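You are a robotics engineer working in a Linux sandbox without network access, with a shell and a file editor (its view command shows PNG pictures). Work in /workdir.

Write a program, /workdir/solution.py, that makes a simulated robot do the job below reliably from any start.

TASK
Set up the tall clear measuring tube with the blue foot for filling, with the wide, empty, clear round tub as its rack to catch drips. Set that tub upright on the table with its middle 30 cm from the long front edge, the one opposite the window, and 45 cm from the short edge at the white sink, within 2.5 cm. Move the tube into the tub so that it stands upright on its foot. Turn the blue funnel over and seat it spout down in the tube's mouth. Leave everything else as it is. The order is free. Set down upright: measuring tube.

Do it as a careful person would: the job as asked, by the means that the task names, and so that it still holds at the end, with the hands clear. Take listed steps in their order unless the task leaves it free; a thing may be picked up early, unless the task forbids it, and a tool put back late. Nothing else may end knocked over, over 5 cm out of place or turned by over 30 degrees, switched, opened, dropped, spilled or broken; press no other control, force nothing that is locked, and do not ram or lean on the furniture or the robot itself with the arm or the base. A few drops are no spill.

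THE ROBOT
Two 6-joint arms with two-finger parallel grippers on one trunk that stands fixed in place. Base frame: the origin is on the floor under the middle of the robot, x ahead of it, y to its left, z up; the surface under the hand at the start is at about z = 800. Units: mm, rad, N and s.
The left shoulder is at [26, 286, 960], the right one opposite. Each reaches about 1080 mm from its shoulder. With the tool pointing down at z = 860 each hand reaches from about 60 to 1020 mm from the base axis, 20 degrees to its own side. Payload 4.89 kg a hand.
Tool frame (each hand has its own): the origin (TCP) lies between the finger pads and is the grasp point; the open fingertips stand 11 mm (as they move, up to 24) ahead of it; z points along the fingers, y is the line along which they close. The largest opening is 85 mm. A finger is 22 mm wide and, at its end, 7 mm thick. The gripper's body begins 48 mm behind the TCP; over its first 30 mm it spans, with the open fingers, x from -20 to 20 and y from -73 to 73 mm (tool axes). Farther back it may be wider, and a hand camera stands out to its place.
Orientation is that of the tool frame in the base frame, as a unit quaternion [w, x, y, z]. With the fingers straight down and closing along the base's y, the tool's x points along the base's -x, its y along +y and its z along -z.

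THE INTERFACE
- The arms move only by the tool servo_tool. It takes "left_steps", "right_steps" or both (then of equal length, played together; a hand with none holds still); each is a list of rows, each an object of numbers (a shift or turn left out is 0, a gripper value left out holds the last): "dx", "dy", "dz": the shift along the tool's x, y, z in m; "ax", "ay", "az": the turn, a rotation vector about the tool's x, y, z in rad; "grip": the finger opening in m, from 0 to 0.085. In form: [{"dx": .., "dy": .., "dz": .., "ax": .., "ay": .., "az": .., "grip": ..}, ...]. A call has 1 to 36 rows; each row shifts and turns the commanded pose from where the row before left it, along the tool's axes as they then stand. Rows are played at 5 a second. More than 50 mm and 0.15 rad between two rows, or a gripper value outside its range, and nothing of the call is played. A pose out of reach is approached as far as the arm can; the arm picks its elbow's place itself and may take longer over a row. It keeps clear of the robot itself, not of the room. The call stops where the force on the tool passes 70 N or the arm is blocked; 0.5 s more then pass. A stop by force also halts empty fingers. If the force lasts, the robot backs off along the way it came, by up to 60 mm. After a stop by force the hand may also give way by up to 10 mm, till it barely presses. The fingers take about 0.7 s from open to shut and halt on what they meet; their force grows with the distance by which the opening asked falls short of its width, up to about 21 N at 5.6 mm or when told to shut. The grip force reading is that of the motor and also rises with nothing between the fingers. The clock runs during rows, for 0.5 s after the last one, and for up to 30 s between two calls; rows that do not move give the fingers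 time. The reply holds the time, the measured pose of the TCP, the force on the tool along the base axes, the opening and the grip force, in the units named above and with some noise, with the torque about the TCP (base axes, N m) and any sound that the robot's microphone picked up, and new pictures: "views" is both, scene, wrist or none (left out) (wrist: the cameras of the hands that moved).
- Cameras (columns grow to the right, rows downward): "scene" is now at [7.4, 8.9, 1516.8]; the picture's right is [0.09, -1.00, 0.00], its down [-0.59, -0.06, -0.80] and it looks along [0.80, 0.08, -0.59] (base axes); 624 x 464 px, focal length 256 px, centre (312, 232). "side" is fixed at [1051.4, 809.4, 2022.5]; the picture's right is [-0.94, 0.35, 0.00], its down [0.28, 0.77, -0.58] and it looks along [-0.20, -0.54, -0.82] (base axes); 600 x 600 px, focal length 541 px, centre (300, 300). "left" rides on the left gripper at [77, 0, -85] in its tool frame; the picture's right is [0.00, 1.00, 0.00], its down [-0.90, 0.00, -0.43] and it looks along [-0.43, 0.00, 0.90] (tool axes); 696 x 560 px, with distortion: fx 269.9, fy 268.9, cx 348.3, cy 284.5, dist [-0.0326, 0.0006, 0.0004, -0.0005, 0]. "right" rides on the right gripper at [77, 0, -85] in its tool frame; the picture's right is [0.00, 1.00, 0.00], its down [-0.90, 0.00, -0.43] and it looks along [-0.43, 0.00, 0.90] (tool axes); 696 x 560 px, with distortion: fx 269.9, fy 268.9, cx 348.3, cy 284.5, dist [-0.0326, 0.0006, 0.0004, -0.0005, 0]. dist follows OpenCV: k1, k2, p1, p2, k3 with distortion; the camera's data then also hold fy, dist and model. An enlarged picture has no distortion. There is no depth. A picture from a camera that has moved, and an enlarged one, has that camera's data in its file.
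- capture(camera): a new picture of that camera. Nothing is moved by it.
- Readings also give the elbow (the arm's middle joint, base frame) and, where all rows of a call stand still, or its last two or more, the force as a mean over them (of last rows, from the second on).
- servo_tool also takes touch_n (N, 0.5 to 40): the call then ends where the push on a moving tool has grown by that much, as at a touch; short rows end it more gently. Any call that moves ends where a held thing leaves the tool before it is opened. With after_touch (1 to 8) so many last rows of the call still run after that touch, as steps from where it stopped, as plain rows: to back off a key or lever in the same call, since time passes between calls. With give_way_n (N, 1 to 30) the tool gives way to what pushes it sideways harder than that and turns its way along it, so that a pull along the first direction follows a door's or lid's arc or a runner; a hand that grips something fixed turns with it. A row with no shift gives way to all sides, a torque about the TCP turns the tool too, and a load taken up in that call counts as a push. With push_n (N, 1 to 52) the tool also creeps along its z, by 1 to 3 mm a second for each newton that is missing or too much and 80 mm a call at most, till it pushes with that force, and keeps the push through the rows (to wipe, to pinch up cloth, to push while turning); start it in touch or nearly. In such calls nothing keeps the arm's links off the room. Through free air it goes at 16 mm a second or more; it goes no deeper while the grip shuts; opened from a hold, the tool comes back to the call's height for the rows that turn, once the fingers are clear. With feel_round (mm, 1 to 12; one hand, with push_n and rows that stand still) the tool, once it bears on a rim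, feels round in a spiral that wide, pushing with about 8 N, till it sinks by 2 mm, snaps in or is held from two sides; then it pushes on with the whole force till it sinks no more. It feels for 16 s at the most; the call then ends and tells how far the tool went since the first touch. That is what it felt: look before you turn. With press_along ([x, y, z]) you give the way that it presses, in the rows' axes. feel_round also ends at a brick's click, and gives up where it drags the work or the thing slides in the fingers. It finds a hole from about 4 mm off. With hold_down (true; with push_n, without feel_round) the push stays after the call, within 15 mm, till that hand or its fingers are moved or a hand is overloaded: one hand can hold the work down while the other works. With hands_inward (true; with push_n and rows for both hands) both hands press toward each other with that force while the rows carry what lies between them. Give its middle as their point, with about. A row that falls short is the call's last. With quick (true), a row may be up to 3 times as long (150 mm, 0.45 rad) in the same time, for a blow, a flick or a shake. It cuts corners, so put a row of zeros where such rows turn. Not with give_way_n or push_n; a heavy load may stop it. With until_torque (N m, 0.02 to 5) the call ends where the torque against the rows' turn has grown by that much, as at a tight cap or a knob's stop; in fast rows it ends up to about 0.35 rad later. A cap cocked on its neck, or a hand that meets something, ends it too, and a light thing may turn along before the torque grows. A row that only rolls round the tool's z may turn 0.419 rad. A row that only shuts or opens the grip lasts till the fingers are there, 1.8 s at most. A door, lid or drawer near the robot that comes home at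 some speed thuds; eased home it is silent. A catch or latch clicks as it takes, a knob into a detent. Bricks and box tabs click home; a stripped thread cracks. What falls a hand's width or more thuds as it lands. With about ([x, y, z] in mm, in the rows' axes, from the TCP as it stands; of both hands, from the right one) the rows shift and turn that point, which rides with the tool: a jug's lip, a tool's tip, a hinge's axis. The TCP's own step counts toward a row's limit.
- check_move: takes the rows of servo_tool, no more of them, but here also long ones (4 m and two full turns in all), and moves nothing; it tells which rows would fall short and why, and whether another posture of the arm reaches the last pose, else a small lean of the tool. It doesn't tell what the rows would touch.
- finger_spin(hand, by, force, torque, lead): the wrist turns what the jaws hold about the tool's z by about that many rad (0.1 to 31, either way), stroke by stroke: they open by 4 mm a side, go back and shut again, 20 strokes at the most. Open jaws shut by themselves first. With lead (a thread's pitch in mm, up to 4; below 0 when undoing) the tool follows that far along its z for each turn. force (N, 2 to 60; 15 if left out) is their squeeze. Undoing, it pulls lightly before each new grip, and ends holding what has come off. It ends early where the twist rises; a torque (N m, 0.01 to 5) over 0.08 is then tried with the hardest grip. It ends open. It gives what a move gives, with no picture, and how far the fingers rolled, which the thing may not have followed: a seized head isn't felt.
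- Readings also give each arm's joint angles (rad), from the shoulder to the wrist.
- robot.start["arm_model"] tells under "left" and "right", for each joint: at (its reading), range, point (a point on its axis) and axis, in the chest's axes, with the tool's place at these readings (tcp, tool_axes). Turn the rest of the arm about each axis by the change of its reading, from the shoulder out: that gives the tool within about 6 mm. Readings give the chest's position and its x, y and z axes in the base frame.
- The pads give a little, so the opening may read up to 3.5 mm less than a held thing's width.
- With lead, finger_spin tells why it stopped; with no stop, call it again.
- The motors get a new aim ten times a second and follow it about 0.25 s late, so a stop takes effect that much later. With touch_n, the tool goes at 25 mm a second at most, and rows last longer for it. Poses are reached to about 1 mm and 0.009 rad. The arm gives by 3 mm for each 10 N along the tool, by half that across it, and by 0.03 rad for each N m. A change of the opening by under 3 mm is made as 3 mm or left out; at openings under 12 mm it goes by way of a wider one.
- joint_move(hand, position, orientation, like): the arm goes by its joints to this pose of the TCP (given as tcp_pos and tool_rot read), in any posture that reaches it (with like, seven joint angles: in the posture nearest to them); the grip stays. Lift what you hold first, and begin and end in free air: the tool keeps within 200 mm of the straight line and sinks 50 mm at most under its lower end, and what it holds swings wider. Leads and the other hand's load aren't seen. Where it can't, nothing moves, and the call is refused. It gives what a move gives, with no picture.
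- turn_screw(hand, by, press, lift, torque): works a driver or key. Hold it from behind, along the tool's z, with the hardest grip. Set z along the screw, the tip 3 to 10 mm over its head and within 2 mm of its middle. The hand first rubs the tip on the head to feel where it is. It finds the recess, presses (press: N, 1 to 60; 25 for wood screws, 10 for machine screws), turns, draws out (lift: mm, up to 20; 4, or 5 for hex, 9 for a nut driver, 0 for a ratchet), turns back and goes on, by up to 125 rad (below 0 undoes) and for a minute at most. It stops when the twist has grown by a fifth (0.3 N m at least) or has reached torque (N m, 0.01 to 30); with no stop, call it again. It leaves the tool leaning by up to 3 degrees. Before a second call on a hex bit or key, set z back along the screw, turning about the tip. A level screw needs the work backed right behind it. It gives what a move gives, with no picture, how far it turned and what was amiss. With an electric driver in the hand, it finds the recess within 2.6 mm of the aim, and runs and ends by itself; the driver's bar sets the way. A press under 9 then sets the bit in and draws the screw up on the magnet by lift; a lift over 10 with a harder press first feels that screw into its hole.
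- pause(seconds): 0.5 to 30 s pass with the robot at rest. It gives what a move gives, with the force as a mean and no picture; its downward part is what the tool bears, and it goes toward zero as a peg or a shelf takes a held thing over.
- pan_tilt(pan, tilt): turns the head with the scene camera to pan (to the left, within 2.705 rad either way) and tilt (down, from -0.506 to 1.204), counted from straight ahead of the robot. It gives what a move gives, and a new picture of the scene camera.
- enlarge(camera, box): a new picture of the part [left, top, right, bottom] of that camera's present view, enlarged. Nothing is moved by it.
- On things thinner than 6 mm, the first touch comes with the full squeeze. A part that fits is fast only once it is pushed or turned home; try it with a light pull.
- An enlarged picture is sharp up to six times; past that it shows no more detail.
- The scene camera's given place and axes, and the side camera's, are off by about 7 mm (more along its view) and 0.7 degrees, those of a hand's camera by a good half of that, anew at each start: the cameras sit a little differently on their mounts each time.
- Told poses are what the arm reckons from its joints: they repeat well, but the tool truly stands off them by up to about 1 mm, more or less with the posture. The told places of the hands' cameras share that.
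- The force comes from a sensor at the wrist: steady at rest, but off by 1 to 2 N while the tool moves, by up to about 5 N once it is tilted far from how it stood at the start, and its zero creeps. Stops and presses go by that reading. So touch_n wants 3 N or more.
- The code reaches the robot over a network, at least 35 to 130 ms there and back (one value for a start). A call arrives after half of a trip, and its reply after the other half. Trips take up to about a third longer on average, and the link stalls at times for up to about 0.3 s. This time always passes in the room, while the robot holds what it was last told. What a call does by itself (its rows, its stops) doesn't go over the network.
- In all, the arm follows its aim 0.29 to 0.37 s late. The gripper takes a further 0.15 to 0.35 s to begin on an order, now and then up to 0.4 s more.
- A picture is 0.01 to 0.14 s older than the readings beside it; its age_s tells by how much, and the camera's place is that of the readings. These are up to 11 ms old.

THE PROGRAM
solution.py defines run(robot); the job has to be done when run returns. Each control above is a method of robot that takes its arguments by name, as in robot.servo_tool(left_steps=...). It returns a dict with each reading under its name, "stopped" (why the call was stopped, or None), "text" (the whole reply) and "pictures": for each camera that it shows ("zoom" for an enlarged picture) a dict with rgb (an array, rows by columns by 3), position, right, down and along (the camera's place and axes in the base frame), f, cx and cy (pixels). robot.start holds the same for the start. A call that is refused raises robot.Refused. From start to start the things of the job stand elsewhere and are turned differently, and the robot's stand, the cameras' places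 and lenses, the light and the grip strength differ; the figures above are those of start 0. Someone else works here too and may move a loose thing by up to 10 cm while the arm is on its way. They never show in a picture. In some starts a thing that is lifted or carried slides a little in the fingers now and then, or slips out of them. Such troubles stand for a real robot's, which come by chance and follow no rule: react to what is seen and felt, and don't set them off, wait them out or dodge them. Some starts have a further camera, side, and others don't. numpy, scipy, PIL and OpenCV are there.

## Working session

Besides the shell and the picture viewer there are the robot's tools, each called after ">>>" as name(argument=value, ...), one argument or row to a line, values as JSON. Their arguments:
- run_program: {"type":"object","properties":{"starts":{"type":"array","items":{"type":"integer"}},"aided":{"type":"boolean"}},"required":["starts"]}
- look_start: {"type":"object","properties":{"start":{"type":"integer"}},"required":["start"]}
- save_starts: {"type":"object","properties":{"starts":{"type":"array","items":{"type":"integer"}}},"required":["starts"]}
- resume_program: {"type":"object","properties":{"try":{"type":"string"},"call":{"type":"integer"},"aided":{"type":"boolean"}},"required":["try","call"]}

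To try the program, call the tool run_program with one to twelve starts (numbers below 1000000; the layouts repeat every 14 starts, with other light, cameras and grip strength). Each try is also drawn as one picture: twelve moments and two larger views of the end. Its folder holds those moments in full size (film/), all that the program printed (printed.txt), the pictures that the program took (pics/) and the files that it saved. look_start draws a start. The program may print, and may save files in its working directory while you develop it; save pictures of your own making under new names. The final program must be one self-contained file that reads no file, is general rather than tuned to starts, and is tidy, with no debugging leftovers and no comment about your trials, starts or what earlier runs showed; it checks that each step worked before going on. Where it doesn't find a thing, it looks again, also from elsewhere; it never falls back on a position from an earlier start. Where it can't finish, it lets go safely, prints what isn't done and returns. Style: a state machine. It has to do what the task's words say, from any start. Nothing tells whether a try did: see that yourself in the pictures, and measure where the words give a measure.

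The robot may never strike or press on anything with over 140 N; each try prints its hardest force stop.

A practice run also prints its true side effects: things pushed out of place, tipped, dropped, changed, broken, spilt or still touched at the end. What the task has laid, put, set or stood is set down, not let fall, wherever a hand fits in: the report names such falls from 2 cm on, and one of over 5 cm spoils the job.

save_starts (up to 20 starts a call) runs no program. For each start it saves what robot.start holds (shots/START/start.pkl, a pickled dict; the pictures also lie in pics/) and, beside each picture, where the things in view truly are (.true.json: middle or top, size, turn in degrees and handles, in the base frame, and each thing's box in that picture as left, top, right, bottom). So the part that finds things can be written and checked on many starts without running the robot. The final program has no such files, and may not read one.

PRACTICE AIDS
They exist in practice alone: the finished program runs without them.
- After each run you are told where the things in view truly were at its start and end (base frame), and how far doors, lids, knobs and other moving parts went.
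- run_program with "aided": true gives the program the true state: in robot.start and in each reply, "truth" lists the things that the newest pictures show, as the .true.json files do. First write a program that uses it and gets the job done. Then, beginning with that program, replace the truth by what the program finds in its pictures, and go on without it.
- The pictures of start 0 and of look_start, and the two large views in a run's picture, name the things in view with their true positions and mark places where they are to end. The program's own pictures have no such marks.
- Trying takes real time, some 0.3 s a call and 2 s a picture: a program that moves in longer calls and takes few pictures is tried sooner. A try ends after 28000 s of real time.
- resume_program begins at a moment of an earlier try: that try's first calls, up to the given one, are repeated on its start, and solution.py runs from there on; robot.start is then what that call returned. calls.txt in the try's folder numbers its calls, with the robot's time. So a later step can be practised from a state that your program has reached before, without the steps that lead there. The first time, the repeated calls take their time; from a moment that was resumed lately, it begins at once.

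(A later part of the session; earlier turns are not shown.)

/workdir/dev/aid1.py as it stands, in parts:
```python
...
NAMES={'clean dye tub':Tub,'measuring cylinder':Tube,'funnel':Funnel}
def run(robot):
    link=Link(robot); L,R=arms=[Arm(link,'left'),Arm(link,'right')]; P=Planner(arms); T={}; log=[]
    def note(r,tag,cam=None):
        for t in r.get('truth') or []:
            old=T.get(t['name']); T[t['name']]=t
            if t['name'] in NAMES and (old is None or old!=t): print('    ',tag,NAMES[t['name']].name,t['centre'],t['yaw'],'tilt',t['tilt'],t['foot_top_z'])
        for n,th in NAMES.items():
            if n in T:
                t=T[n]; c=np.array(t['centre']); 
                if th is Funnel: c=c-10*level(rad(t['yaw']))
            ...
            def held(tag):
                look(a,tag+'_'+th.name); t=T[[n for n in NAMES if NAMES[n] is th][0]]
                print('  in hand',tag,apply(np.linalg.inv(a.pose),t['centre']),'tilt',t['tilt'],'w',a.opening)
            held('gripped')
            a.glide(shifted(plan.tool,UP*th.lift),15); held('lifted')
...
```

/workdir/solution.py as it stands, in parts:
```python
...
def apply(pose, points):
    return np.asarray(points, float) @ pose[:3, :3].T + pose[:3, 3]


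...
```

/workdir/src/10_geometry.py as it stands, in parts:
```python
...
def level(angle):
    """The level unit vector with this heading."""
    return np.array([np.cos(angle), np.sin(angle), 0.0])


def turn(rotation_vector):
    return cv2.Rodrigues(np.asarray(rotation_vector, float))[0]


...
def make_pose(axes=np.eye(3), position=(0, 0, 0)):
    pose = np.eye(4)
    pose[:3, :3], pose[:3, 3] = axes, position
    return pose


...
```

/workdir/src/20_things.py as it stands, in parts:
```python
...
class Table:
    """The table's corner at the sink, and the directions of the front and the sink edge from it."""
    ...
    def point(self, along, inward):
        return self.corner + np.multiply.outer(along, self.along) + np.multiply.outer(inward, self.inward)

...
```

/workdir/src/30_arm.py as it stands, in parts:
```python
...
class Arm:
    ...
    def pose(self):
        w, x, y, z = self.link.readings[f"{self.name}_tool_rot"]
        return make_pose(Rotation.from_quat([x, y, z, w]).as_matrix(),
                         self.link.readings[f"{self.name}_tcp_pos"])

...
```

>>> run_program(
  starts=[1,2,7],
  aided=true,
)

```text
start 1: the program ran to its end; ended at 157 s after 98 calls; force stops 0; side effects: none; picture: runs/009_start1/film.png
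truly, at the start (base frame, mm): clean dye tub middle [833.0, 187.0, 846.0], turned 138.0 degrees; mixing area top [1103.0, -127.0, 800.0], turned -135.0 degrees; measuring cylinder middle [519.0, -122.0, 925.0], turned 46.0 degrees; funnel middle [682.0, 53.0, 862.0], turned 40.0 degrees
truly, at the end (base frame, mm): clean dye tub middle [813.0, -90.0, 846.0], turned -161.0 degrees; mixing area top [1103.0, -127.0, 800.0], turned -135.0 degrees; measuring cylinder middle [813.0, -90.0, 929.0], turned 36.0 degrees; funnel middle [803.0, -91.0, 1060.0], turned -177.0 degrees
truly, parts that move: kettle lid turns from 0 (shut) to 82 (open) degrees: -0 at the start, -0 to -0 on the way, -0 at the end; kitchen scale tare button slides from 0 (shut) to 2 (open) mm: -0 at the start, -0 to -0 on the way, -0 at the end; plant sprayer trigger turns from 0 (shut) to 20 (open) degrees: -0 at the start, -0 to -0 on the way, -0 at the end
     start tub [833.0, 187.0, 846.0] 138.0 tilt 0 [800.0, 892.0]
     start tube [519.0, -122.0, 925.0] 46.0 tilt 0 [800.0, 1050.0]
     start funnel [682.0, 53.0, 862.0] 40.0 tilt 0 [800.0, 925.0]
goal [813.1 -91.6 800. ]
tub left False [-0.01, 0.8, 1.13, 1.93, 1.43, -0.01]
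width 13.5
     gripped_tub tub [835.0, 188.0, 846.0] 139.0 tilt 0 [800.0, 893.0]
  in hand gripped [ -2.2 -66.9  44.5] tilt 0 w 13.5
     lifted_tub tub [836.0, 188.0, 985.0] 139.0 tilt 2 [936.0, 1033.0]
  in hand lifted [ -2.1 -67.3  44. ] tilt 2 w 13.5
     above_tub tub [813.0, -90.0, 985.0] -161.0 tilt 1 [937.0, 1033.0]
  in hand above [ -1.9 -67.4  44.9] tilt 1 w 13.5
     near_tub tub [814.0, -89.0, 866.0] -161.0 tilt 1 [818.0, 914.0]
  in hand near [ -1.9 -67.9  44.7] tilt 1 w 13.5
touch True 1.1000000000000227
     down_tub tub [813.0, -90.0, 847.0] -161.0 tilt 1 [799.0, 894.0]
  in hand down [ -1.8 -67.6  44.2] tilt 1 w 13.5
     post_tub tub [813.0, -90.0, 846.0] -161.0 tilt 0 [800.0, 892.0]
tube right False [0.32, -0.03, 2.15, 2.65, 1.56, -0.02]
width 29.9
  in hand gripped [47.6 -0.2 82.5] tilt 0 w 29.9
     lifted_tube tube [519.0, -122.0, 1064.0] 46.0 tilt 0 [939.0, 1189.0]
  in hand lifted [47.5  0.2 82.9] tilt 0 w 29.9
     above_tube tube [814.0, -90.0, 1070.0] 37.0 tilt 0 [944.0, 1195.0]
  in hand above [46.8 -0.5 82.6] tilt 0 w 29.9
     near_tube tube [812.0, -89.0, 949.0] 36.0 tilt 0 [824.0, 1074.0]
  in hand near [47.8  0.2 82.1] tilt 0 w 29.9
touch True 0.09999999999968168
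     down_tube tube [813.0, -90.0, 929.0] 36.0 tilt 0 [804.0, 1054.0]
  in hand down [47.4  0.  82.4] tilt 0 w 29.9
funnel left False [0.02, 0.9, 1.26, 0.99, 0.36, 0.39]
width 18.5
     gripped_funnel funnel [682.0, 53.0, 863.0] 40.0 tilt 0 [800.0, 925.0]
  in hand gripped [-23.   -5.3  -5. ] tilt 0 w 18.5
     lifted_funnel funnel [682.0, 53.0, 1002.0] 41.0 tilt 1 [939.0, 1066.0]
  in hand lifted [-24.   -4.7  -5.1] tilt 1 w 18.5
     above_funnel funnel [803.0, -90.0, 1155.0] 179.0 tilt 180 [1092.0, 1218.0]
  in hand above [-24.1  -4.7  -5.4] tilt 180 w 18.5
     near_funnel funnel [803.0, -90.0, 1126.0] 179.0 tilt 180 [1063.0, 1189.0]
  in hand near [-23.7  -4.6  -5.5] tilt 180 w 18.5
touch False
     in_funnel funnel [803.0, -90.0, 1096.0] 179.0 tilt 180 [1033.0, 1159.0]
  in hand in [-24.   -4.6  -4.8] tilt 180 w 18.5
     watch_open_funnel funnel [800.0, -89.0, 1080.0] -180.0 tilt 173 [1008.0, 1153.0]
     watch_let_funnel funnel [803.0, -91.0, 1060.0] -177.0 tilt 176 [992.0, 1128.0]

start 2: the program ran to its end; ended at 155 s after 98 calls; force stops 0; side effects: none; picture: runs/009_start2/film.png
truly, at the start (base frame, mm): clean dye tub middle [1016.0, 296.0, 846.0], turned -129.0 degrees; mixing area top [1103.0, -127.0, 800.0], turned -135.0 degrees; measuring cylinder middle [441.0, -192.0, 925.0], turned 26.0 degrees; funnel middle [662.0, 35.0, 862.0], turned -176.0 degrees
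truly, at the end (base frame, mm): clean dye tub middle [812.0, -96.0, 846.0], turned -131.0 degrees; mixing area top [1103.0, -127.0, 800.0], turned -135.0 degrees; measuring cylinder middle [812.0, -96.0, 929.0], turned 46.0 degrees; funnel middle [821.0, -93.0, 1060.0], turned 22.0 degrees
truly, parts that move: kettle lid turns from 0 (shut) to 82 (open) degrees: -0 at the start, -0 to -0 on the way, -0 at the end; kitchen scale tare button slides from 0 (shut) to 2 (open) mm: -0 at the start, -0 to -0 on the way, -0 at the end; plant sprayer trigger turns from 0 (shut) to 20 (open) degrees: -0 at the start, -0 to -0 on the way, -0 at the end; kettle switch turns from 0 (shut) to 14 (open) degrees: 0 at the start, 0 to 0 on the way, 0 at the end
.0, 892.0]
     start tube [441.0, -192.0, 925.0] 26.0 tilt 0 [800.0, 1050.0]
     start funnel [662.0, 35.0, 862.0] -176.0 tilt 0 [800.0, 925.0]
goal [813.1 -91.6 800. ]
tub left False [0.01, 0.98, 1.05, 2.64, 1.39, -0.5]
width 6.4
     gripped_tub tub [1016.0, 292.0, 849.0] -131.0 tilt 3 [800.0, 899.0]
  in hand gripped [21.5 65.7 33.3] tilt 3 w 6.4
     lifted_tub tub [1016.0, 292.0, 991.0] -131.0 tilt 3 [940.0, 1041.0]
  in hand lifted [21.2 65.7 32.6] tilt 3 w 6.4
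     above_tub tub [815.0, -98.0, 991.0] -130.0 tilt 3 [939.0, 1042.0]
  in hand above [20.4 65.5 32.9] tilt 3 w 6.4
     near_tub tub [813.0, -95.0, 870.0] -130.0 tilt 3 [820.0, 921.0]
  in hand near [20.9 66.2 33.4] tilt 3 w 6.4
touch True -1.7999999999998408
     down_tub tub [813.0, -96.0, 849.0] -131.0 tilt 4 [798.0, 900.0]
  in hand down [20.2 65.7 33.4] tilt 4 w 6.4
     post_tub tub [812.0, -96.0, 846.0] -131.0 tilt 0 [800.0, 892.0]
tube right False [0.38, -0.23, 2.3, 2.53, 1.84, 0.49]
width 29.9
  in hand gripped [47.7 -0.4 81.8] tilt 0 w 29.9
     lifted_tube tube [440.0, -192.0, 1065.0] 27.0 tilt 0 [940.0, 1190.0]
  in hand lifted [48.6 -0.4 81.5] tilt 0 w 29.9
     above_tube tube [810.0, -97.0, 1068.0] 46.0 tilt 0 [942.0, 1193.0]
  in hand above [48.2 -0.5 80.8] tilt 0 w 29.9
     near_tube tube [811.0, -96.0, 949.0] 46.0 tilt 0 [824.0, 1074.0]
  in hand near [47.9  0.1 81.7] tilt 0 w 29.9
     watch_near_tube tube [811.0, -96.0, 949.0] 46.0 tilt 0 [824.0, 1075.0]
touch True -0.2999999999999545
     down_tube tube [812.0, -96.0, 929.0] 46.0 tilt 0 [804.0, 1054.0]
  in hand down [48.5  0.2 81.3] tilt 0 w 29.9
funnel left False [0.06, 1.01, 1.02, 0.76, 0.48, 0.27]
width 18.4
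     gripped_funnel funnel [662.0, 36.0, 862.0] -176.0 tilt 0 [800.0, 925.0]
  in hand gripped [-21.4   8.6   8.7] tilt 0 w 18.4
     lifted_funnel funnel [661.0, 35.0, 1003.0] -176.0 tilt 0 [940.0, 1065.0]
  in hand lifted [-20.8   8.6   8.8] tilt 0 w 18.4
     above_funnel funnel [823.0, -92.0, 1153.0] 26.0 tilt 180 [1090.0, 1216.0]
  in hand above [-19.8   9.1   9.7] tilt 180 w 18.4
     near_funnel funnel [822.0, -91.0, 1124.0] 27.0 tilt 180 [1061.0, 1187.0]
  in hand near [-19.3   9.6   9.1] tilt 180 w 18.4
touch False
     in_funnel funnel [822.0, -91.0, 1094.0] 26.0 tilt 180 [1031.0, 1157.0]
  in hand in [-19.8   9.6   9.4] tilt 180 w 18.4
     watch_open_funnel funnel [819.0, -91.0, 1080.0] 24.0 tilt 179 [1016.0, 1145.0]
     watch_let_funnel funnel [821.0, -93.0, 1060.0] 22.0 tilt 176 [992.0, 1129.0]

start 7: the program ran to its end; ended at 167 s after 105 calls; force stops 0; side effects: none; picture: runs/009_start7/film.png
truly, at the start (base frame, mm): clean dye tub middle [1079.0, 290.0, 846.0], turned 32.0 degrees; mixing area top [1174.0, -127.0, 800.0], turned -135.0 degrees; measuring cylinder middle [568.0, -245.0, 925.0], turned 159.0 degrees; funnel middle [916.0, 151.0, 862.0], turned -141.0 degrees
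truly, at the end (base frame, mm): clean dye tub middle [884.0, -87.0, 846.0], turned 4.0 degrees; mixing area top [1174.0, -127.0, 800.0], turned -135.0 degrees; measuring cylinder middle [884.0, -86.0, 929.0], turned 179.0 degrees; funnel middle [886.0, -77.0, 1060.0], turned 75.0 degrees
truly, parts that move: kettle lid turns from 0 (shut) to 82 (open) degrees: -0 at the start, -0 to -0 on the way, -0 at the end; kitchen scale tare button slides from 0 (shut) to 2 (open) mm: -0 at the start, -0 to -0 on the way, -0 at the end; plant sprayer trigger turns from 0 (shut) to 20 (open) degrees: -0 at the start, -0 to -0 on the way, -0 at the end
ted_tub tub [1053.0, 246.0, 990.0] 35.0 tilt 3 [939.0, 1040.0]
  in hand lifted [ 20.5 -65.9  33.7] tilt 3 w 6.4
     above_tub tub [886.0, -89.0, 989.0] 6.0 tilt 3 [938.0, 1040.0]
  in hand above [ 21.6 -66.   33.9] tilt 3 w 6.4
     near_tub tub [887.0, -88.0, 869.0] 5.0 tilt 3 [818.0, 920.0]
  in hand near [ 20.8 -65.7  34. ] tilt 3 w 6.4
touch True -0.9000000000002046
     down_tub tub [886.0, -88.0, 849.0] 6.0 tilt 3 [798.0, 899.0]
  in hand down [ 21.4 -65.7  33.3] tilt 3 w 6.4
     post_tub tub [884.0, -87.0, 846.0] 4.0 tilt 0 [800.0, 892.0]
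tube right False [0.1, -0.04, 2.16, 2.64, 1.62, 0.09]
width 30.0
  in hand gripped [46.7  1.  82. ] tilt 0 w 30.0
     lifted_tube tube [569.0, -244.0, 1066.0] 159.0 tilt 1 [940.0, 1191.0]
  in hand lifted [46.8  0.7 81.8] tilt 1 w 30.0
     above_tube tube [885.0, -87.0, 1069.0] 179.0 tilt 0 [944.0, 1194.0]
  in hand above [46.5  0.4 81.8] tilt 0 w 30.0
     watch_above_tube tube [885.0, -87.0, 1068.0] 179.0 tilt 0 [943.0, 1194.0]
     near_tube tube [884.0, -87.0, 949.0] 179.0 tilt 0 [824.0, 1075.0]
  in hand near [46.7  0.2 82.3] tilt 0 w 30.0
touch True -0.40000000000020464
     down_tube tub [885.0, -87.0, 846.0] 4.0 tilt 0 [800.0, 892.0]
     down_tube tube [884.0, -87.0, 929.0] 179.0 tilt 0 [804.0, 1054.0]
  in hand down [47.  -0.  82.1] tilt 0 w 30.0
     post_tube tub [884.0, -87.0, 846.0] 4.0 tilt 0 [800.0, 892.0]
     post_tube tube [884.0, -86.0, 929.0] 179.0 tilt 0 [804.0, 1054.0]
funnel left True [0.14, 0.9, 1.23, 0.42, -1.53, -0.01]
width 17.9
     gripped_funnel funnel [916.0, 151.0, 863.0] -141.0 tilt 0 [800.0, 925.0]
  in hand gripped [-23.    8.1  -3.2] tilt 0 w 17.9
     lifted_funnel funnel [916.0, 151.0, 1001.0] -141.0 tilt 1 [938.0, 1065.0]
  in hand lifted [-24.    8.1  -4. ] tilt 1 w 17.9
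     above_funnel funnel [888.0, -77.0, 1154.0] 71.0 tilt 180 [1090.0, 1217.0]
  in hand above [-22.1   7.8  -3.2] tilt 180 w 17.9
     near_funnel funnel [887.0, -77.0, 1125.0] 71.0 tilt 180 [1062.0, 1189.0]
  in hand near [-21.4   7.8  -3.2] tilt 180 w 17.9
touch False
     in_funnel funnel [888.0, -77.0, 1093.0] 71.0 tilt 180 [1030.0, 1156.0]
  in hand in [-21.7   6.6  -2.8] tilt 180 w 17.9
     watch_open_funnel tub [885.0, -87.0, 846.0] 4.0 tilt 0 [800.0, 892.0]
     watch_open_funnel funnel [885.0, -72.0, 1077.0] 74.0 tilt 171 [1002.0, 1152.0]
     watch_let_funnel tub [884.0, -87.0, 846.0] 4.0 tilt 0 [800.0, 892.0]
     watch_let_funnel funnel [886.0, -77.0, 1060.0] 75.0 tilt 176 [992.0, 1128.0]
```

```bash
cd /workdir; python3 - <<'E'
s=open('dev/aid1.py').read()
s=s.replace("def run(robot):","""import builtins
LOGF=open('trace.txt','w')
def print(*a):
    builtins.print(*a,file=LOGF,flush=True)
    if str(a[0]).startswith(('MOVED','TROUBLE','SLID')): builtins.print(*a)
def run(robot):""")
s=s.replace("""                print('  in hand',tag,apply(np.linalg.inv(a.pose),t['centre']),'tilt',t['tilt'],'w',a.opening)
""","""                c=apply(np.linalg.inv(a.pose),t['centre']); print('  in hand',tag,c,'tilt',t['tilt'],'w',a.opening)
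                if tag!='gripped' and np.linalg.norm(c-last[0])>3: print('SLID',th.name,tag,last[0],c,'tilt',t['tilt'],'w',a.opening)
                last[0]=c
""").replace("T={}; log=[]","T={}; log=[]; last=[0]")
open('dev/aid1.py','w').write(s)
E
cat src/{00,10,20,30,40}*.py dev/aid1.py > solution.py; ls runs/009_start1; grep -A3 MOVED runs/009*/printed.txt; grep -B1 MOVED runs/009*/printed.txt
```

```text
calls.txt
film
film.png
log.pkl
pics
printed.txt
solution.py
runs/009_start7/printed.txt:MOVED at mid tub
runs/009_start7/printed.txt-tub left False [0.03, 1.09, 0.84, 2.52, 1.78, 0.54]
runs/009_start7/printed.txt-width 6.4
runs/009_start7/printed.txt-     gripped_tub tub [1053.0, 247.0, 850.0] 36.0 tilt 3 [800.0, 901.0]
runs/009_start7/printed.txt-     mid_tub tub [1053.0, 242.0, 846.0] 34.0 tilt 0 [800.0, 892.0]
runs/009_start7/printed.txt:MOVED at mid tub
```

>>> run_program(
  starts=[3,4,5,6,8,9,10,11,12,13],
  aided=true,
)

```text
start 3: the program ran to its end; ended at 54 s after 34 calls; force stops 0; side effects: none; picture: runs/010_start3/film.png
truly, at the start (base frame, mm): clean dye tub middle [968.0, 381.0, 846.0], turned 16.0 degrees; mixing area top [1068.0, -163.0, 800.0], turned -135.0 degrees; measuring cylinder middle [444.0, -198.0, 925.0], turned 159.0 degrees; funnel middle [677.0, 47.0, 862.0], turned 39.0 degrees
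truly, at the end (base frame, mm): clean dye tub middle [955.0, 210.0, 846.0], turned 12.0 degrees; mixing area top [1068.0, -163.0, 800.0], turned -135.0 degrees; measuring cylinder middle [444.0, -198.0, 925.0], turned 159.0 degrees; funnel middle [677.0, 47.0, 862.0], turned 39.0 degrees; kitchen scale tare button middle [1060.0, 89.0, 819.0], slid to -0.0 (shut 0.0, open 2.0); clear mixing cup middle [991.0, -13.0, 840.0], turned -135.0 degrees; kitchen scale middle [1161.0, 72.0, 809.0], turned -132.0 degrees; spoon middle [1245.0, 205.0, 809.0], turned -42.0 degrees; teaspoon middle [1273.0, 269.0, 807.0], turned -50.0 degrees; dirty mixing cup middle [1076.0, -126.0, 840.0], turned -135.0 degrees
truly, parts that move: kettle lid turns from 0 (shut) to 82 (open) degrees: -0 at the start, -0 to -0 on the way, -0 at the end; kitchen scale tare button slides from 0 (shut) to 2 (open) mm: -0 at the start, -0 to -0 on the way, -0 at the end
TROUBLE the left arm stopped: stopped in row 8 (left hand): the held thing left the tool; the commanded pose is now the measured one [ 906.5  235.9 1018.9] [ 440.1 -340.4 1260.5] 0.0 85.0

start 4: the program ran to its end; ended at 146 s after 97 calls; force stops 0; side effects: none; picture: runs/010_start4/film.png
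truly, at the start (base frame, mm): clean dye tub middle [840.0, 289.0, 846.0], turned -48.0 degrees; mixing area top [1068.0, -162.0, 800.0], turned -135.0 degrees; measuring cylinder middle [386.0, -188.0, 925.0], turned 3.0 degrees; funnel middle [726.0, 95.0, 862.0], turned 102.0 degrees
truly, at the end (base frame, mm): clean dye tub middle [781.0, -124.0, 846.0], turned -6.0 degrees; mixing area top [1068.0, -162.0, 800.0], turned -135.0 degrees; measuring cylinder middle [782.0, -124.0, 929.0], turned 43.0 degrees; funnel middle [778.0, -115.0, 1060.0], turned 113.0 degrees
truly, parts that move: kettle lid turns from 0 (shut) to 82 (open) degrees: -0 at the start, -0 to -0 on the way, -0 at the end; kitchen scale tare button slides from 0 (shut) to 2 (open) mm: -0 at the start, -0 to -0 on the way, -0 at the end; plant sprayer trigger turns from 0 (shut) to 20 (open) degrees: -0 at the start, -0 to -0 on the way, -0 at the end

start 5: the program ran to its end; ended at 150 s after 98 calls; force stops 0; side effects: none; picture: runs/010_start5/film.png
truly, at the start (base frame, mm): clean dye tub middle [917.0, 293.0, 846.0], turned 148.0 degrees; mixing area top [1068.0, -163.0, 800.0], turned -135.0 degrees; measuring cylinder middle [533.0, -256.0, 925.0], turned -6.0 degrees; funnel middle [688.0, 56.0, 862.0], turned 101.0 degrees
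truly, at the end (base frame, mm): clean dye tub middle [776.0, -122.0, 846.0], turned 151.0 degrees; mixing area top [1068.0, -163.0, 800.0], turned -135.0 degrees; measuring cylinder middle [777.0, -124.0, 929.0], turned 4.0 degrees; funnel middle [771.0, -116.0, 1060.0], turned 122.0 degrees
truly, parts that move: kettle lid turns from 0 (shut) to 82 (open) degrees: -0 at the start, -0 to -0 on the way, -0 at the end; kitchen scale tare button slides from 0 (shut) to 2 (open) mm: -0 at the start, -0 to -0 on the way, -0 at the end; plant sprayer trigger turns from 0 (shut) to 20 (open) degrees: -0 at the start, -0 to -0 on the way, -0 at the end

start 6: the program ran to its end; ended at 158 s after 101 calls; force stops 0; side effects: none; picture: runs/010_start6/film.png
truly, at the start (base frame, mm): clean dye tub middle [929.0, 252.0, 846.0], turned -110.0 degrees; mixing area top [1068.0, -92.0, 800.0], turned -135.0 degrees; measuring cylinder middle [479.0, -210.0, 925.0], turned 54.0 degrees; funnel middle [682.0, 191.0, 862.0], turned -133.0 degrees
truly, at the end (base frame, mm): clean dye tub middle [777.0, -52.0, 846.0], turned -149.0 degrees; mixing area top [1068.0, -92.0, 800.0], turned -135.0 degrees; measuring cylinder middle [778.0, -52.0, 929.0], turned 73.0 degrees; funnel middle [788.0, -53.0, 1061.0], turned -4.0 degrees
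truly, parts that move: kettle lid turns from 0 (shut) to 82 (open) degrees: -0 at the start, -0 to -0 on the way, -0 at the end; kitchen scale tare button slides from 0 (shut) to 2 (open) mm: -0 at the start, -0 to -0 on the way, -0 at the end; plant sprayer trigger turns from 0 (shut) to 20 (open) degrees: -0 at the start, -0 to -0 on the way, -0 at the end
MOVED at pre funnel

start 8: the program ran to its end; ended at 150 s after 98 calls; force stops 0; side effects: none; picture: runs/010_start8/film.png
truly, at the start (base frame, mm): clean dye tub middle [996.0, 282.0, 846.0], turned -165.0 degrees; mixing area top [1068.0, -162.0, 800.0], turned -135.0 degrees; measuring cylinder middle [575.0, -104.0, 925.0], turned 51.0 degrees; funnel middle [627.0, 60.0, 862.0], turned -66.0 degrees
truly, at the end (base frame, mm): clean dye tub middle [782.0, -126.0, 846.0], turned 147.0 degrees; mixing area top [1068.0, -162.0, 800.0], turned -135.0 degrees; measuring cylinder middle [781.0, -125.0, 929.0], turned 41.0 degrees; funnel middle [782.0, -135.0, 1060.0], turned -79.0 degrees
truly, parts that move: kettle lid turns from 0 (shut) to 82 (open) degrees: -0 at the start, -0 to -0 on the way, -0 at the end; kitchen scale tare button slides from 0 (shut) to 2 (open) mm: -0 at the start, -0 to -0 on the way, -0 at the end; plant sprayer trigger turns from 0 (shut) to 20 (open) degrees: -0 at the start, -0 to -0 on the way, -0 at the end

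start 9: the program ran to its end; ended at 147 s after 97 calls; force stops 0; side effects: none; picture: runs/010_start9/film.png
truly, at the start (base frame, mm): clean dye tub middle [870.0, 330.0, 846.0], turned -162.0 degrees; mixing area top [1068.0, -92.0, 800.0], turned -135.0 degrees; measuring cylinder middle [555.0, -203.0, 925.0], turned -139.0 degrees; funnel middle [660.0, 167.0, 862.0], turned -120.0 degrees
truly, at the end (base frame, mm): clean dye tub middle [776.0, -53.0, 846.0], turned -163.0 degrees; mixing area top [1068.0, -92.0, 800.0], turned -135.0 degrees; measuring cylinder middle [775.0, -53.0, 929.0], turned -129.0 degrees; funnel middle [785.0, -55.0, 1060.0], turned -9.0 degrees
truly, parts that move: kettle lid turns from 0 (shut) to 82 (open) degrees: -0 at the start, -0 to -0 on the way, -0 at the end; kitchen scale tare button slides from 0 (shut) to 2 (open) mm: -0 at the start, -0 to -0 on the way, -0 at the end; plant sprayer trigger turns from 0 (shut) to 20 (open) degrees: -0 at the start, -0 to -0 on the way, -0 at the end

start 10: the program ran to its end; ended at 153 s after 101 calls; force stops 0; side effects: none; picture: runs/010_start10/film.png
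truly, at the start (base frame, mm): clean dye tub middle [779.0, -8.0, 846.0], turned 4.0 degrees; mixing area top [1032.0, -127.0, 800.0], turned -135.0 degrees; measuring cylinder middle [542.0, -109.0, 925.0], turned -38.0 degrees; funnel middle [590.0, 85.0, 862.0], turned 56.0 degrees
truly, at the end (base frame, mm): clean dye tub middle [741.0, -96.0, 846.0], turned 5.0 degrees; mixing area top [1032.0, -127.0, 800.0], turned -135.0 degrees; measuring cylinder middle [742.0, -96.0, 929.0], turned -28.0 degrees; funnel middle [734.0, -90.0, 1060.0], turned 144.0 degrees
truly, parts that move: kettle lid turns from 0 (shut) to 82 (open) degrees: -0 at the start, -0 to -0 on the way, -0 at the end; kitchen scale tare button slides from 0 (shut) to 2 (open) mm: -0 at the start, -0 to -0 on the way, -0 at the end; plant sprayer trigger turns from 0 (shut) to 20 (open) degrees: -0 at the start, -0 to -0 on the way, -0 at the end; kettle switch turns from 0 (shut) to 14 (open) degrees: 0 at the start, 0 to 0 on the way, 0 at the end
MOVED at pre funnel

start 11: the program ran to its end; ended at 162 s after 99 calls; force stops 0; side effects: none; picture: runs/010_start11/film.png
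truly, at the start (base frame, mm): clean dye tub middle [1067.0, 418.0, 846.0], turned 69.0 degrees; mixing area top [1138.0, -92.0, 800.0], turned -135.0 degrees; measuring cylinder middle [675.0, 6.0, 925.0], turned -171.0 degrees; funnel middle [823.0, 235.0, 862.0], turned -41.0 degrees
truly, at the end (base frame, mm): clean dye tub middle [851.0, -55.0, 846.0], turned 1.0 degrees; mixing area top [1138.0, -92.0, 800.0], turned -135.0 degrees; measuring cylinder middle [851.0, -56.0, 929.0], turned -170.0 degrees; funnel middle [860.0, -59.0, 1061.0], turned -19.0 degrees
truly, parts that move: kettle lid turns from 0 (shut) to 82 (open) degrees: -0 at the start, -0 to -0 on the way, -0 at the end; kitchen scale tare button slides from 0 (shut) to 2 (open) mm: -0 at the start, -0 to -0 on the way, -0 at the end; plant sprayer trigger turns from 0 (shut) to 20 (open) degrees: -0 at the start, -0 to -0 on the way, -0 at the end

start 12: the program ran to its end; ended at 48 s after 32 calls; force stops 0; side effects: none; picture: runs/010_start12/film.png
truly, at the start (base frame, mm): clean dye tub middle [1018.0, 318.0, 846.0], turned -75.0 degrees; mixing area top [1103.0, -127.0, 800.0], turned -135.0 degrees; measuring cylinder middle [511.0, -239.0, 925.0], turned -158.0 degrees; funnel middle [744.0, 164.0, 862.0], turned -147.0 degrees
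truly, at the end (base frame, mm): clean dye tub middle [1031.0, 320.0, 846.0], turned -90.0 degrees; mixing area top [1103.0, -127.0, 800.0], turned -135.0 degrees; measuring cylinder middle [511.0, -239.0, 925.0], turned -158.0 degrees; funnel middle [744.0, 164.0, 862.0], turned -147.0 degrees; kitchen scale tare button middle [1045.0, 130.0, 819.0], slid to -0.0 (shut 0.0, open 2.0); kitchen scale middle [1145.0, 113.0, 809.0], turned -132.0 degrees; teaspoon middle [1308.0, 304.0, 807.0], turned -50.0 degrees; clear mixing cup middle [976.0, 28.0, 840.0], turned -135.0 degrees; spoon middle [1280.0, 241.0, 809.0], turned -42.0 degrees; round dye tub middle [1340.0, 639.0, 846.0], turned -125.0 degrees; pink cloth bundle middle [1340.0, 638.0, 834.0]
truly, parts that move: kettle lid turns from 0 (shut) to 82 (open) degrees: -0 at the start, -0 to -0 on the way, -0 at the end; kitchen scale tare button slides from 0 (shut) to 2 (open) mm: -0 at the start, -0 to -0 on the way, -0 at the end
TROUBLE the left arm stopped: stopped in row 7 (left hand): the held thing left the tool; the commanded pose is now the measured one [992.4 386.5 962. ] [ 439.8 -340.1 1259.2] 0.0 85.1

start 13: the program ran to its end; ended at 150 s after 98 calls; force stops 0; side effects: none; picture: runs/010_start13/film.png
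truly, at the start (base frame, mm): clean dye tub middle [938.0, 337.0, 846.0], turned -150.0 degrees; mixing area top [1032.0, -127.0, 800.0], turned -135.0 degrees; measuring cylinder middle [476.0, -161.0, 925.0], turned -101.0 degrees; funnel middle [648.0, 84.0, 862.0], turned 87.0 degrees
truly, at the end (base frame, mm): clean dye tub middle [741.0, -92.0, 846.0], turned 160.0 degrees; mixing area top [1032.0, -127.0, 800.0], turned -135.0 degrees; measuring cylinder middle [740.0, -91.0, 929.0], turned -92.0 degrees; funnel middle [735.0, -82.0, 1060.0], turned 122.0 degrees
truly, parts that move: kettle lid turns from 0 (shut) to 82 (open) degrees: -0 at the start, -0 to -0 on the way, -0 at the end; kitchen scale tare button slides from 0 (shut) to 2 (open) mm: -0 at the start, -0 to -0 on the way, -0 at the end; plant sprayer trigger turns from 0 (shut) to 20 (open) degrees: -0 at the start, -0 to -0 on the way, -0 at the end
```

```bash
cd /workdir
cat > src/50_view.py <<'E'


# ---------------------------------------------------------------- pictures

class View:
    """One picture with its camera. mount is the correction to the camera's told place."""

    def __init__(self, picture, camera, tool=None, opening=85.0):
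        self.camera, self.tool, self.opening = camera, tool, opening
        self.centre = np.array([picture["cx"], picture["cy"]], float)
        self.focal = np.array([picture["f"], picture.get("fy", picture["f"])], float)
        self.rgb = np.ascontiguousarray(picture["rgb"])
        self.size = self.rgb.shape[1::-1]
        if picture.get("dist") is not None:
            matrix = np.array([[self.focal[0], 0, self.centre[0]], [0, self.focal[1], self.centre[1]], [0, 0, 1]])
            self.rgb = cv2.undistort(self.rgb, matrix, np.array(picture["dist"], float))
        axes = np.column_stack([picture[key] for key in ("right", "down", "along")])
        self.told = make_pose(Rotation.from_matrix(axes).as_matrix(), picture["position"])
        self.correct(np.zeros(6))

    def correct(self, mount):
        self.pose = self.told @ make_pose(turn(mount[3:]), mount[:3])
        self.position = self.pose[:3, 3]

    def depth(self, points):
        return (np.asarray(points) - self.position) @ self.pose[:3, 2]

    def project(self, points):
        local = (np.asarray(points) - self.position) @ self.pose[:3, :3]
        return local[..., :2] / np.maximum(local[..., 2:], 5.0) * self.focal + self.centre - 0.5

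    def rays(self, pixels):
        local = (np.asarray(pixels) + 0.5 - self.centre) / self.focal
        return np.concatenate([local, np.ones_like(local[..., :1])], -1) @ self.pose[:3, :3].T

    def on_plane(self, pixels, height):
        rays = self.rays(pixels)
        return self.position + rays * (height - self.position[2]) / np.minimum(rays[..., 2:], -1e-3)

    def sample(self, image, points):
        """The image's values where these points show, and zero outside it."""
        pixels = self.project(points).astype(np.float32)
        pixels[self.depth(points) < 5] = -9
        return cv2.remap(image, pixels.reshape(-1, pixels.shape[-2], 2), None,
                         cv2.INTER_LINEAR).reshape(pixels.shape[:-1] + image.shape[2:])
E
cat > dev/lib.py <<'E'
import pickle,sys,time,glob,os
exec(''.join(open(f).read() for f in sorted(glob.glob('/workdir/src/*.py'))))
from PIL import Image
np.set_printoptions(precision=1,suppress=True,linewidth=200)
U=level(np.pi/4); V=level(-np.pi/4)
def load(run):
    log=pickle.load(open(f'{run}/log.pkl','rb'))
    for e in log:
        p=dict(e['pic']); p['rgb']=cv2.imdecode(p['rgb'],1)
        t=e['tools'].get(e['cam'],(None,85))
        e['view']=View(p,e['cam'],t[0],t[1])
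    return log
def true_table(e): return Table(np.array(e['truth']['mixing area']['top'])-630*U-530*V,np.pi/4)
def save(ims,cols,name='dev/o.png',scale=1):
    ims=[np.dstack([i]*3) if i.ndim==2 else i for i in ims]
    h=max(i.shape[0] for i in ims); w=max(i.shape[1] for i in ims)
    W=np.zeros((h*((len(ims)+cols-1)//cols),w*cols,3),'u1')
    for k,i in enumerate(ims): W[h*(k//cols):h*(k//cols)+i.shape[0],w*(k%cols):w*(k%cols)+i.shape[1]]=np.clip(i,0,255)
    if scale!=1: W=cv2.resize(W,None,fx=scale,fy=scale,interpolation=cv2.INTER_AREA)
    Image.fromarray(W).save(name)
RUNS=sorted(glob.glob('runs/009_*')+glob.glob('runs/010_*'),key=lambda r:int(r.split('start')[1]))
E
cat > dev/t4.py <<'E'
exec(open('dev/lib.py').read())
log=load('runs/010_start10'); T=true_table(log[0])
g=T.point(*np.meshgrid(np.arange(-150,1200,2.),np.arange(-150,600,2.)))
ims=[]
for e in log:
    if e['tag']=='survey' or e['tag']=='start':
        v=e['view']; im=v.sample(v.rgb,g); im[75,::6]=(255,255,0); im[::6,75]=(255,255,0); ims.append(im)
save(ims,3,scale=.9)
E
python3 dev/t4.py
```

```text
(no output)
```

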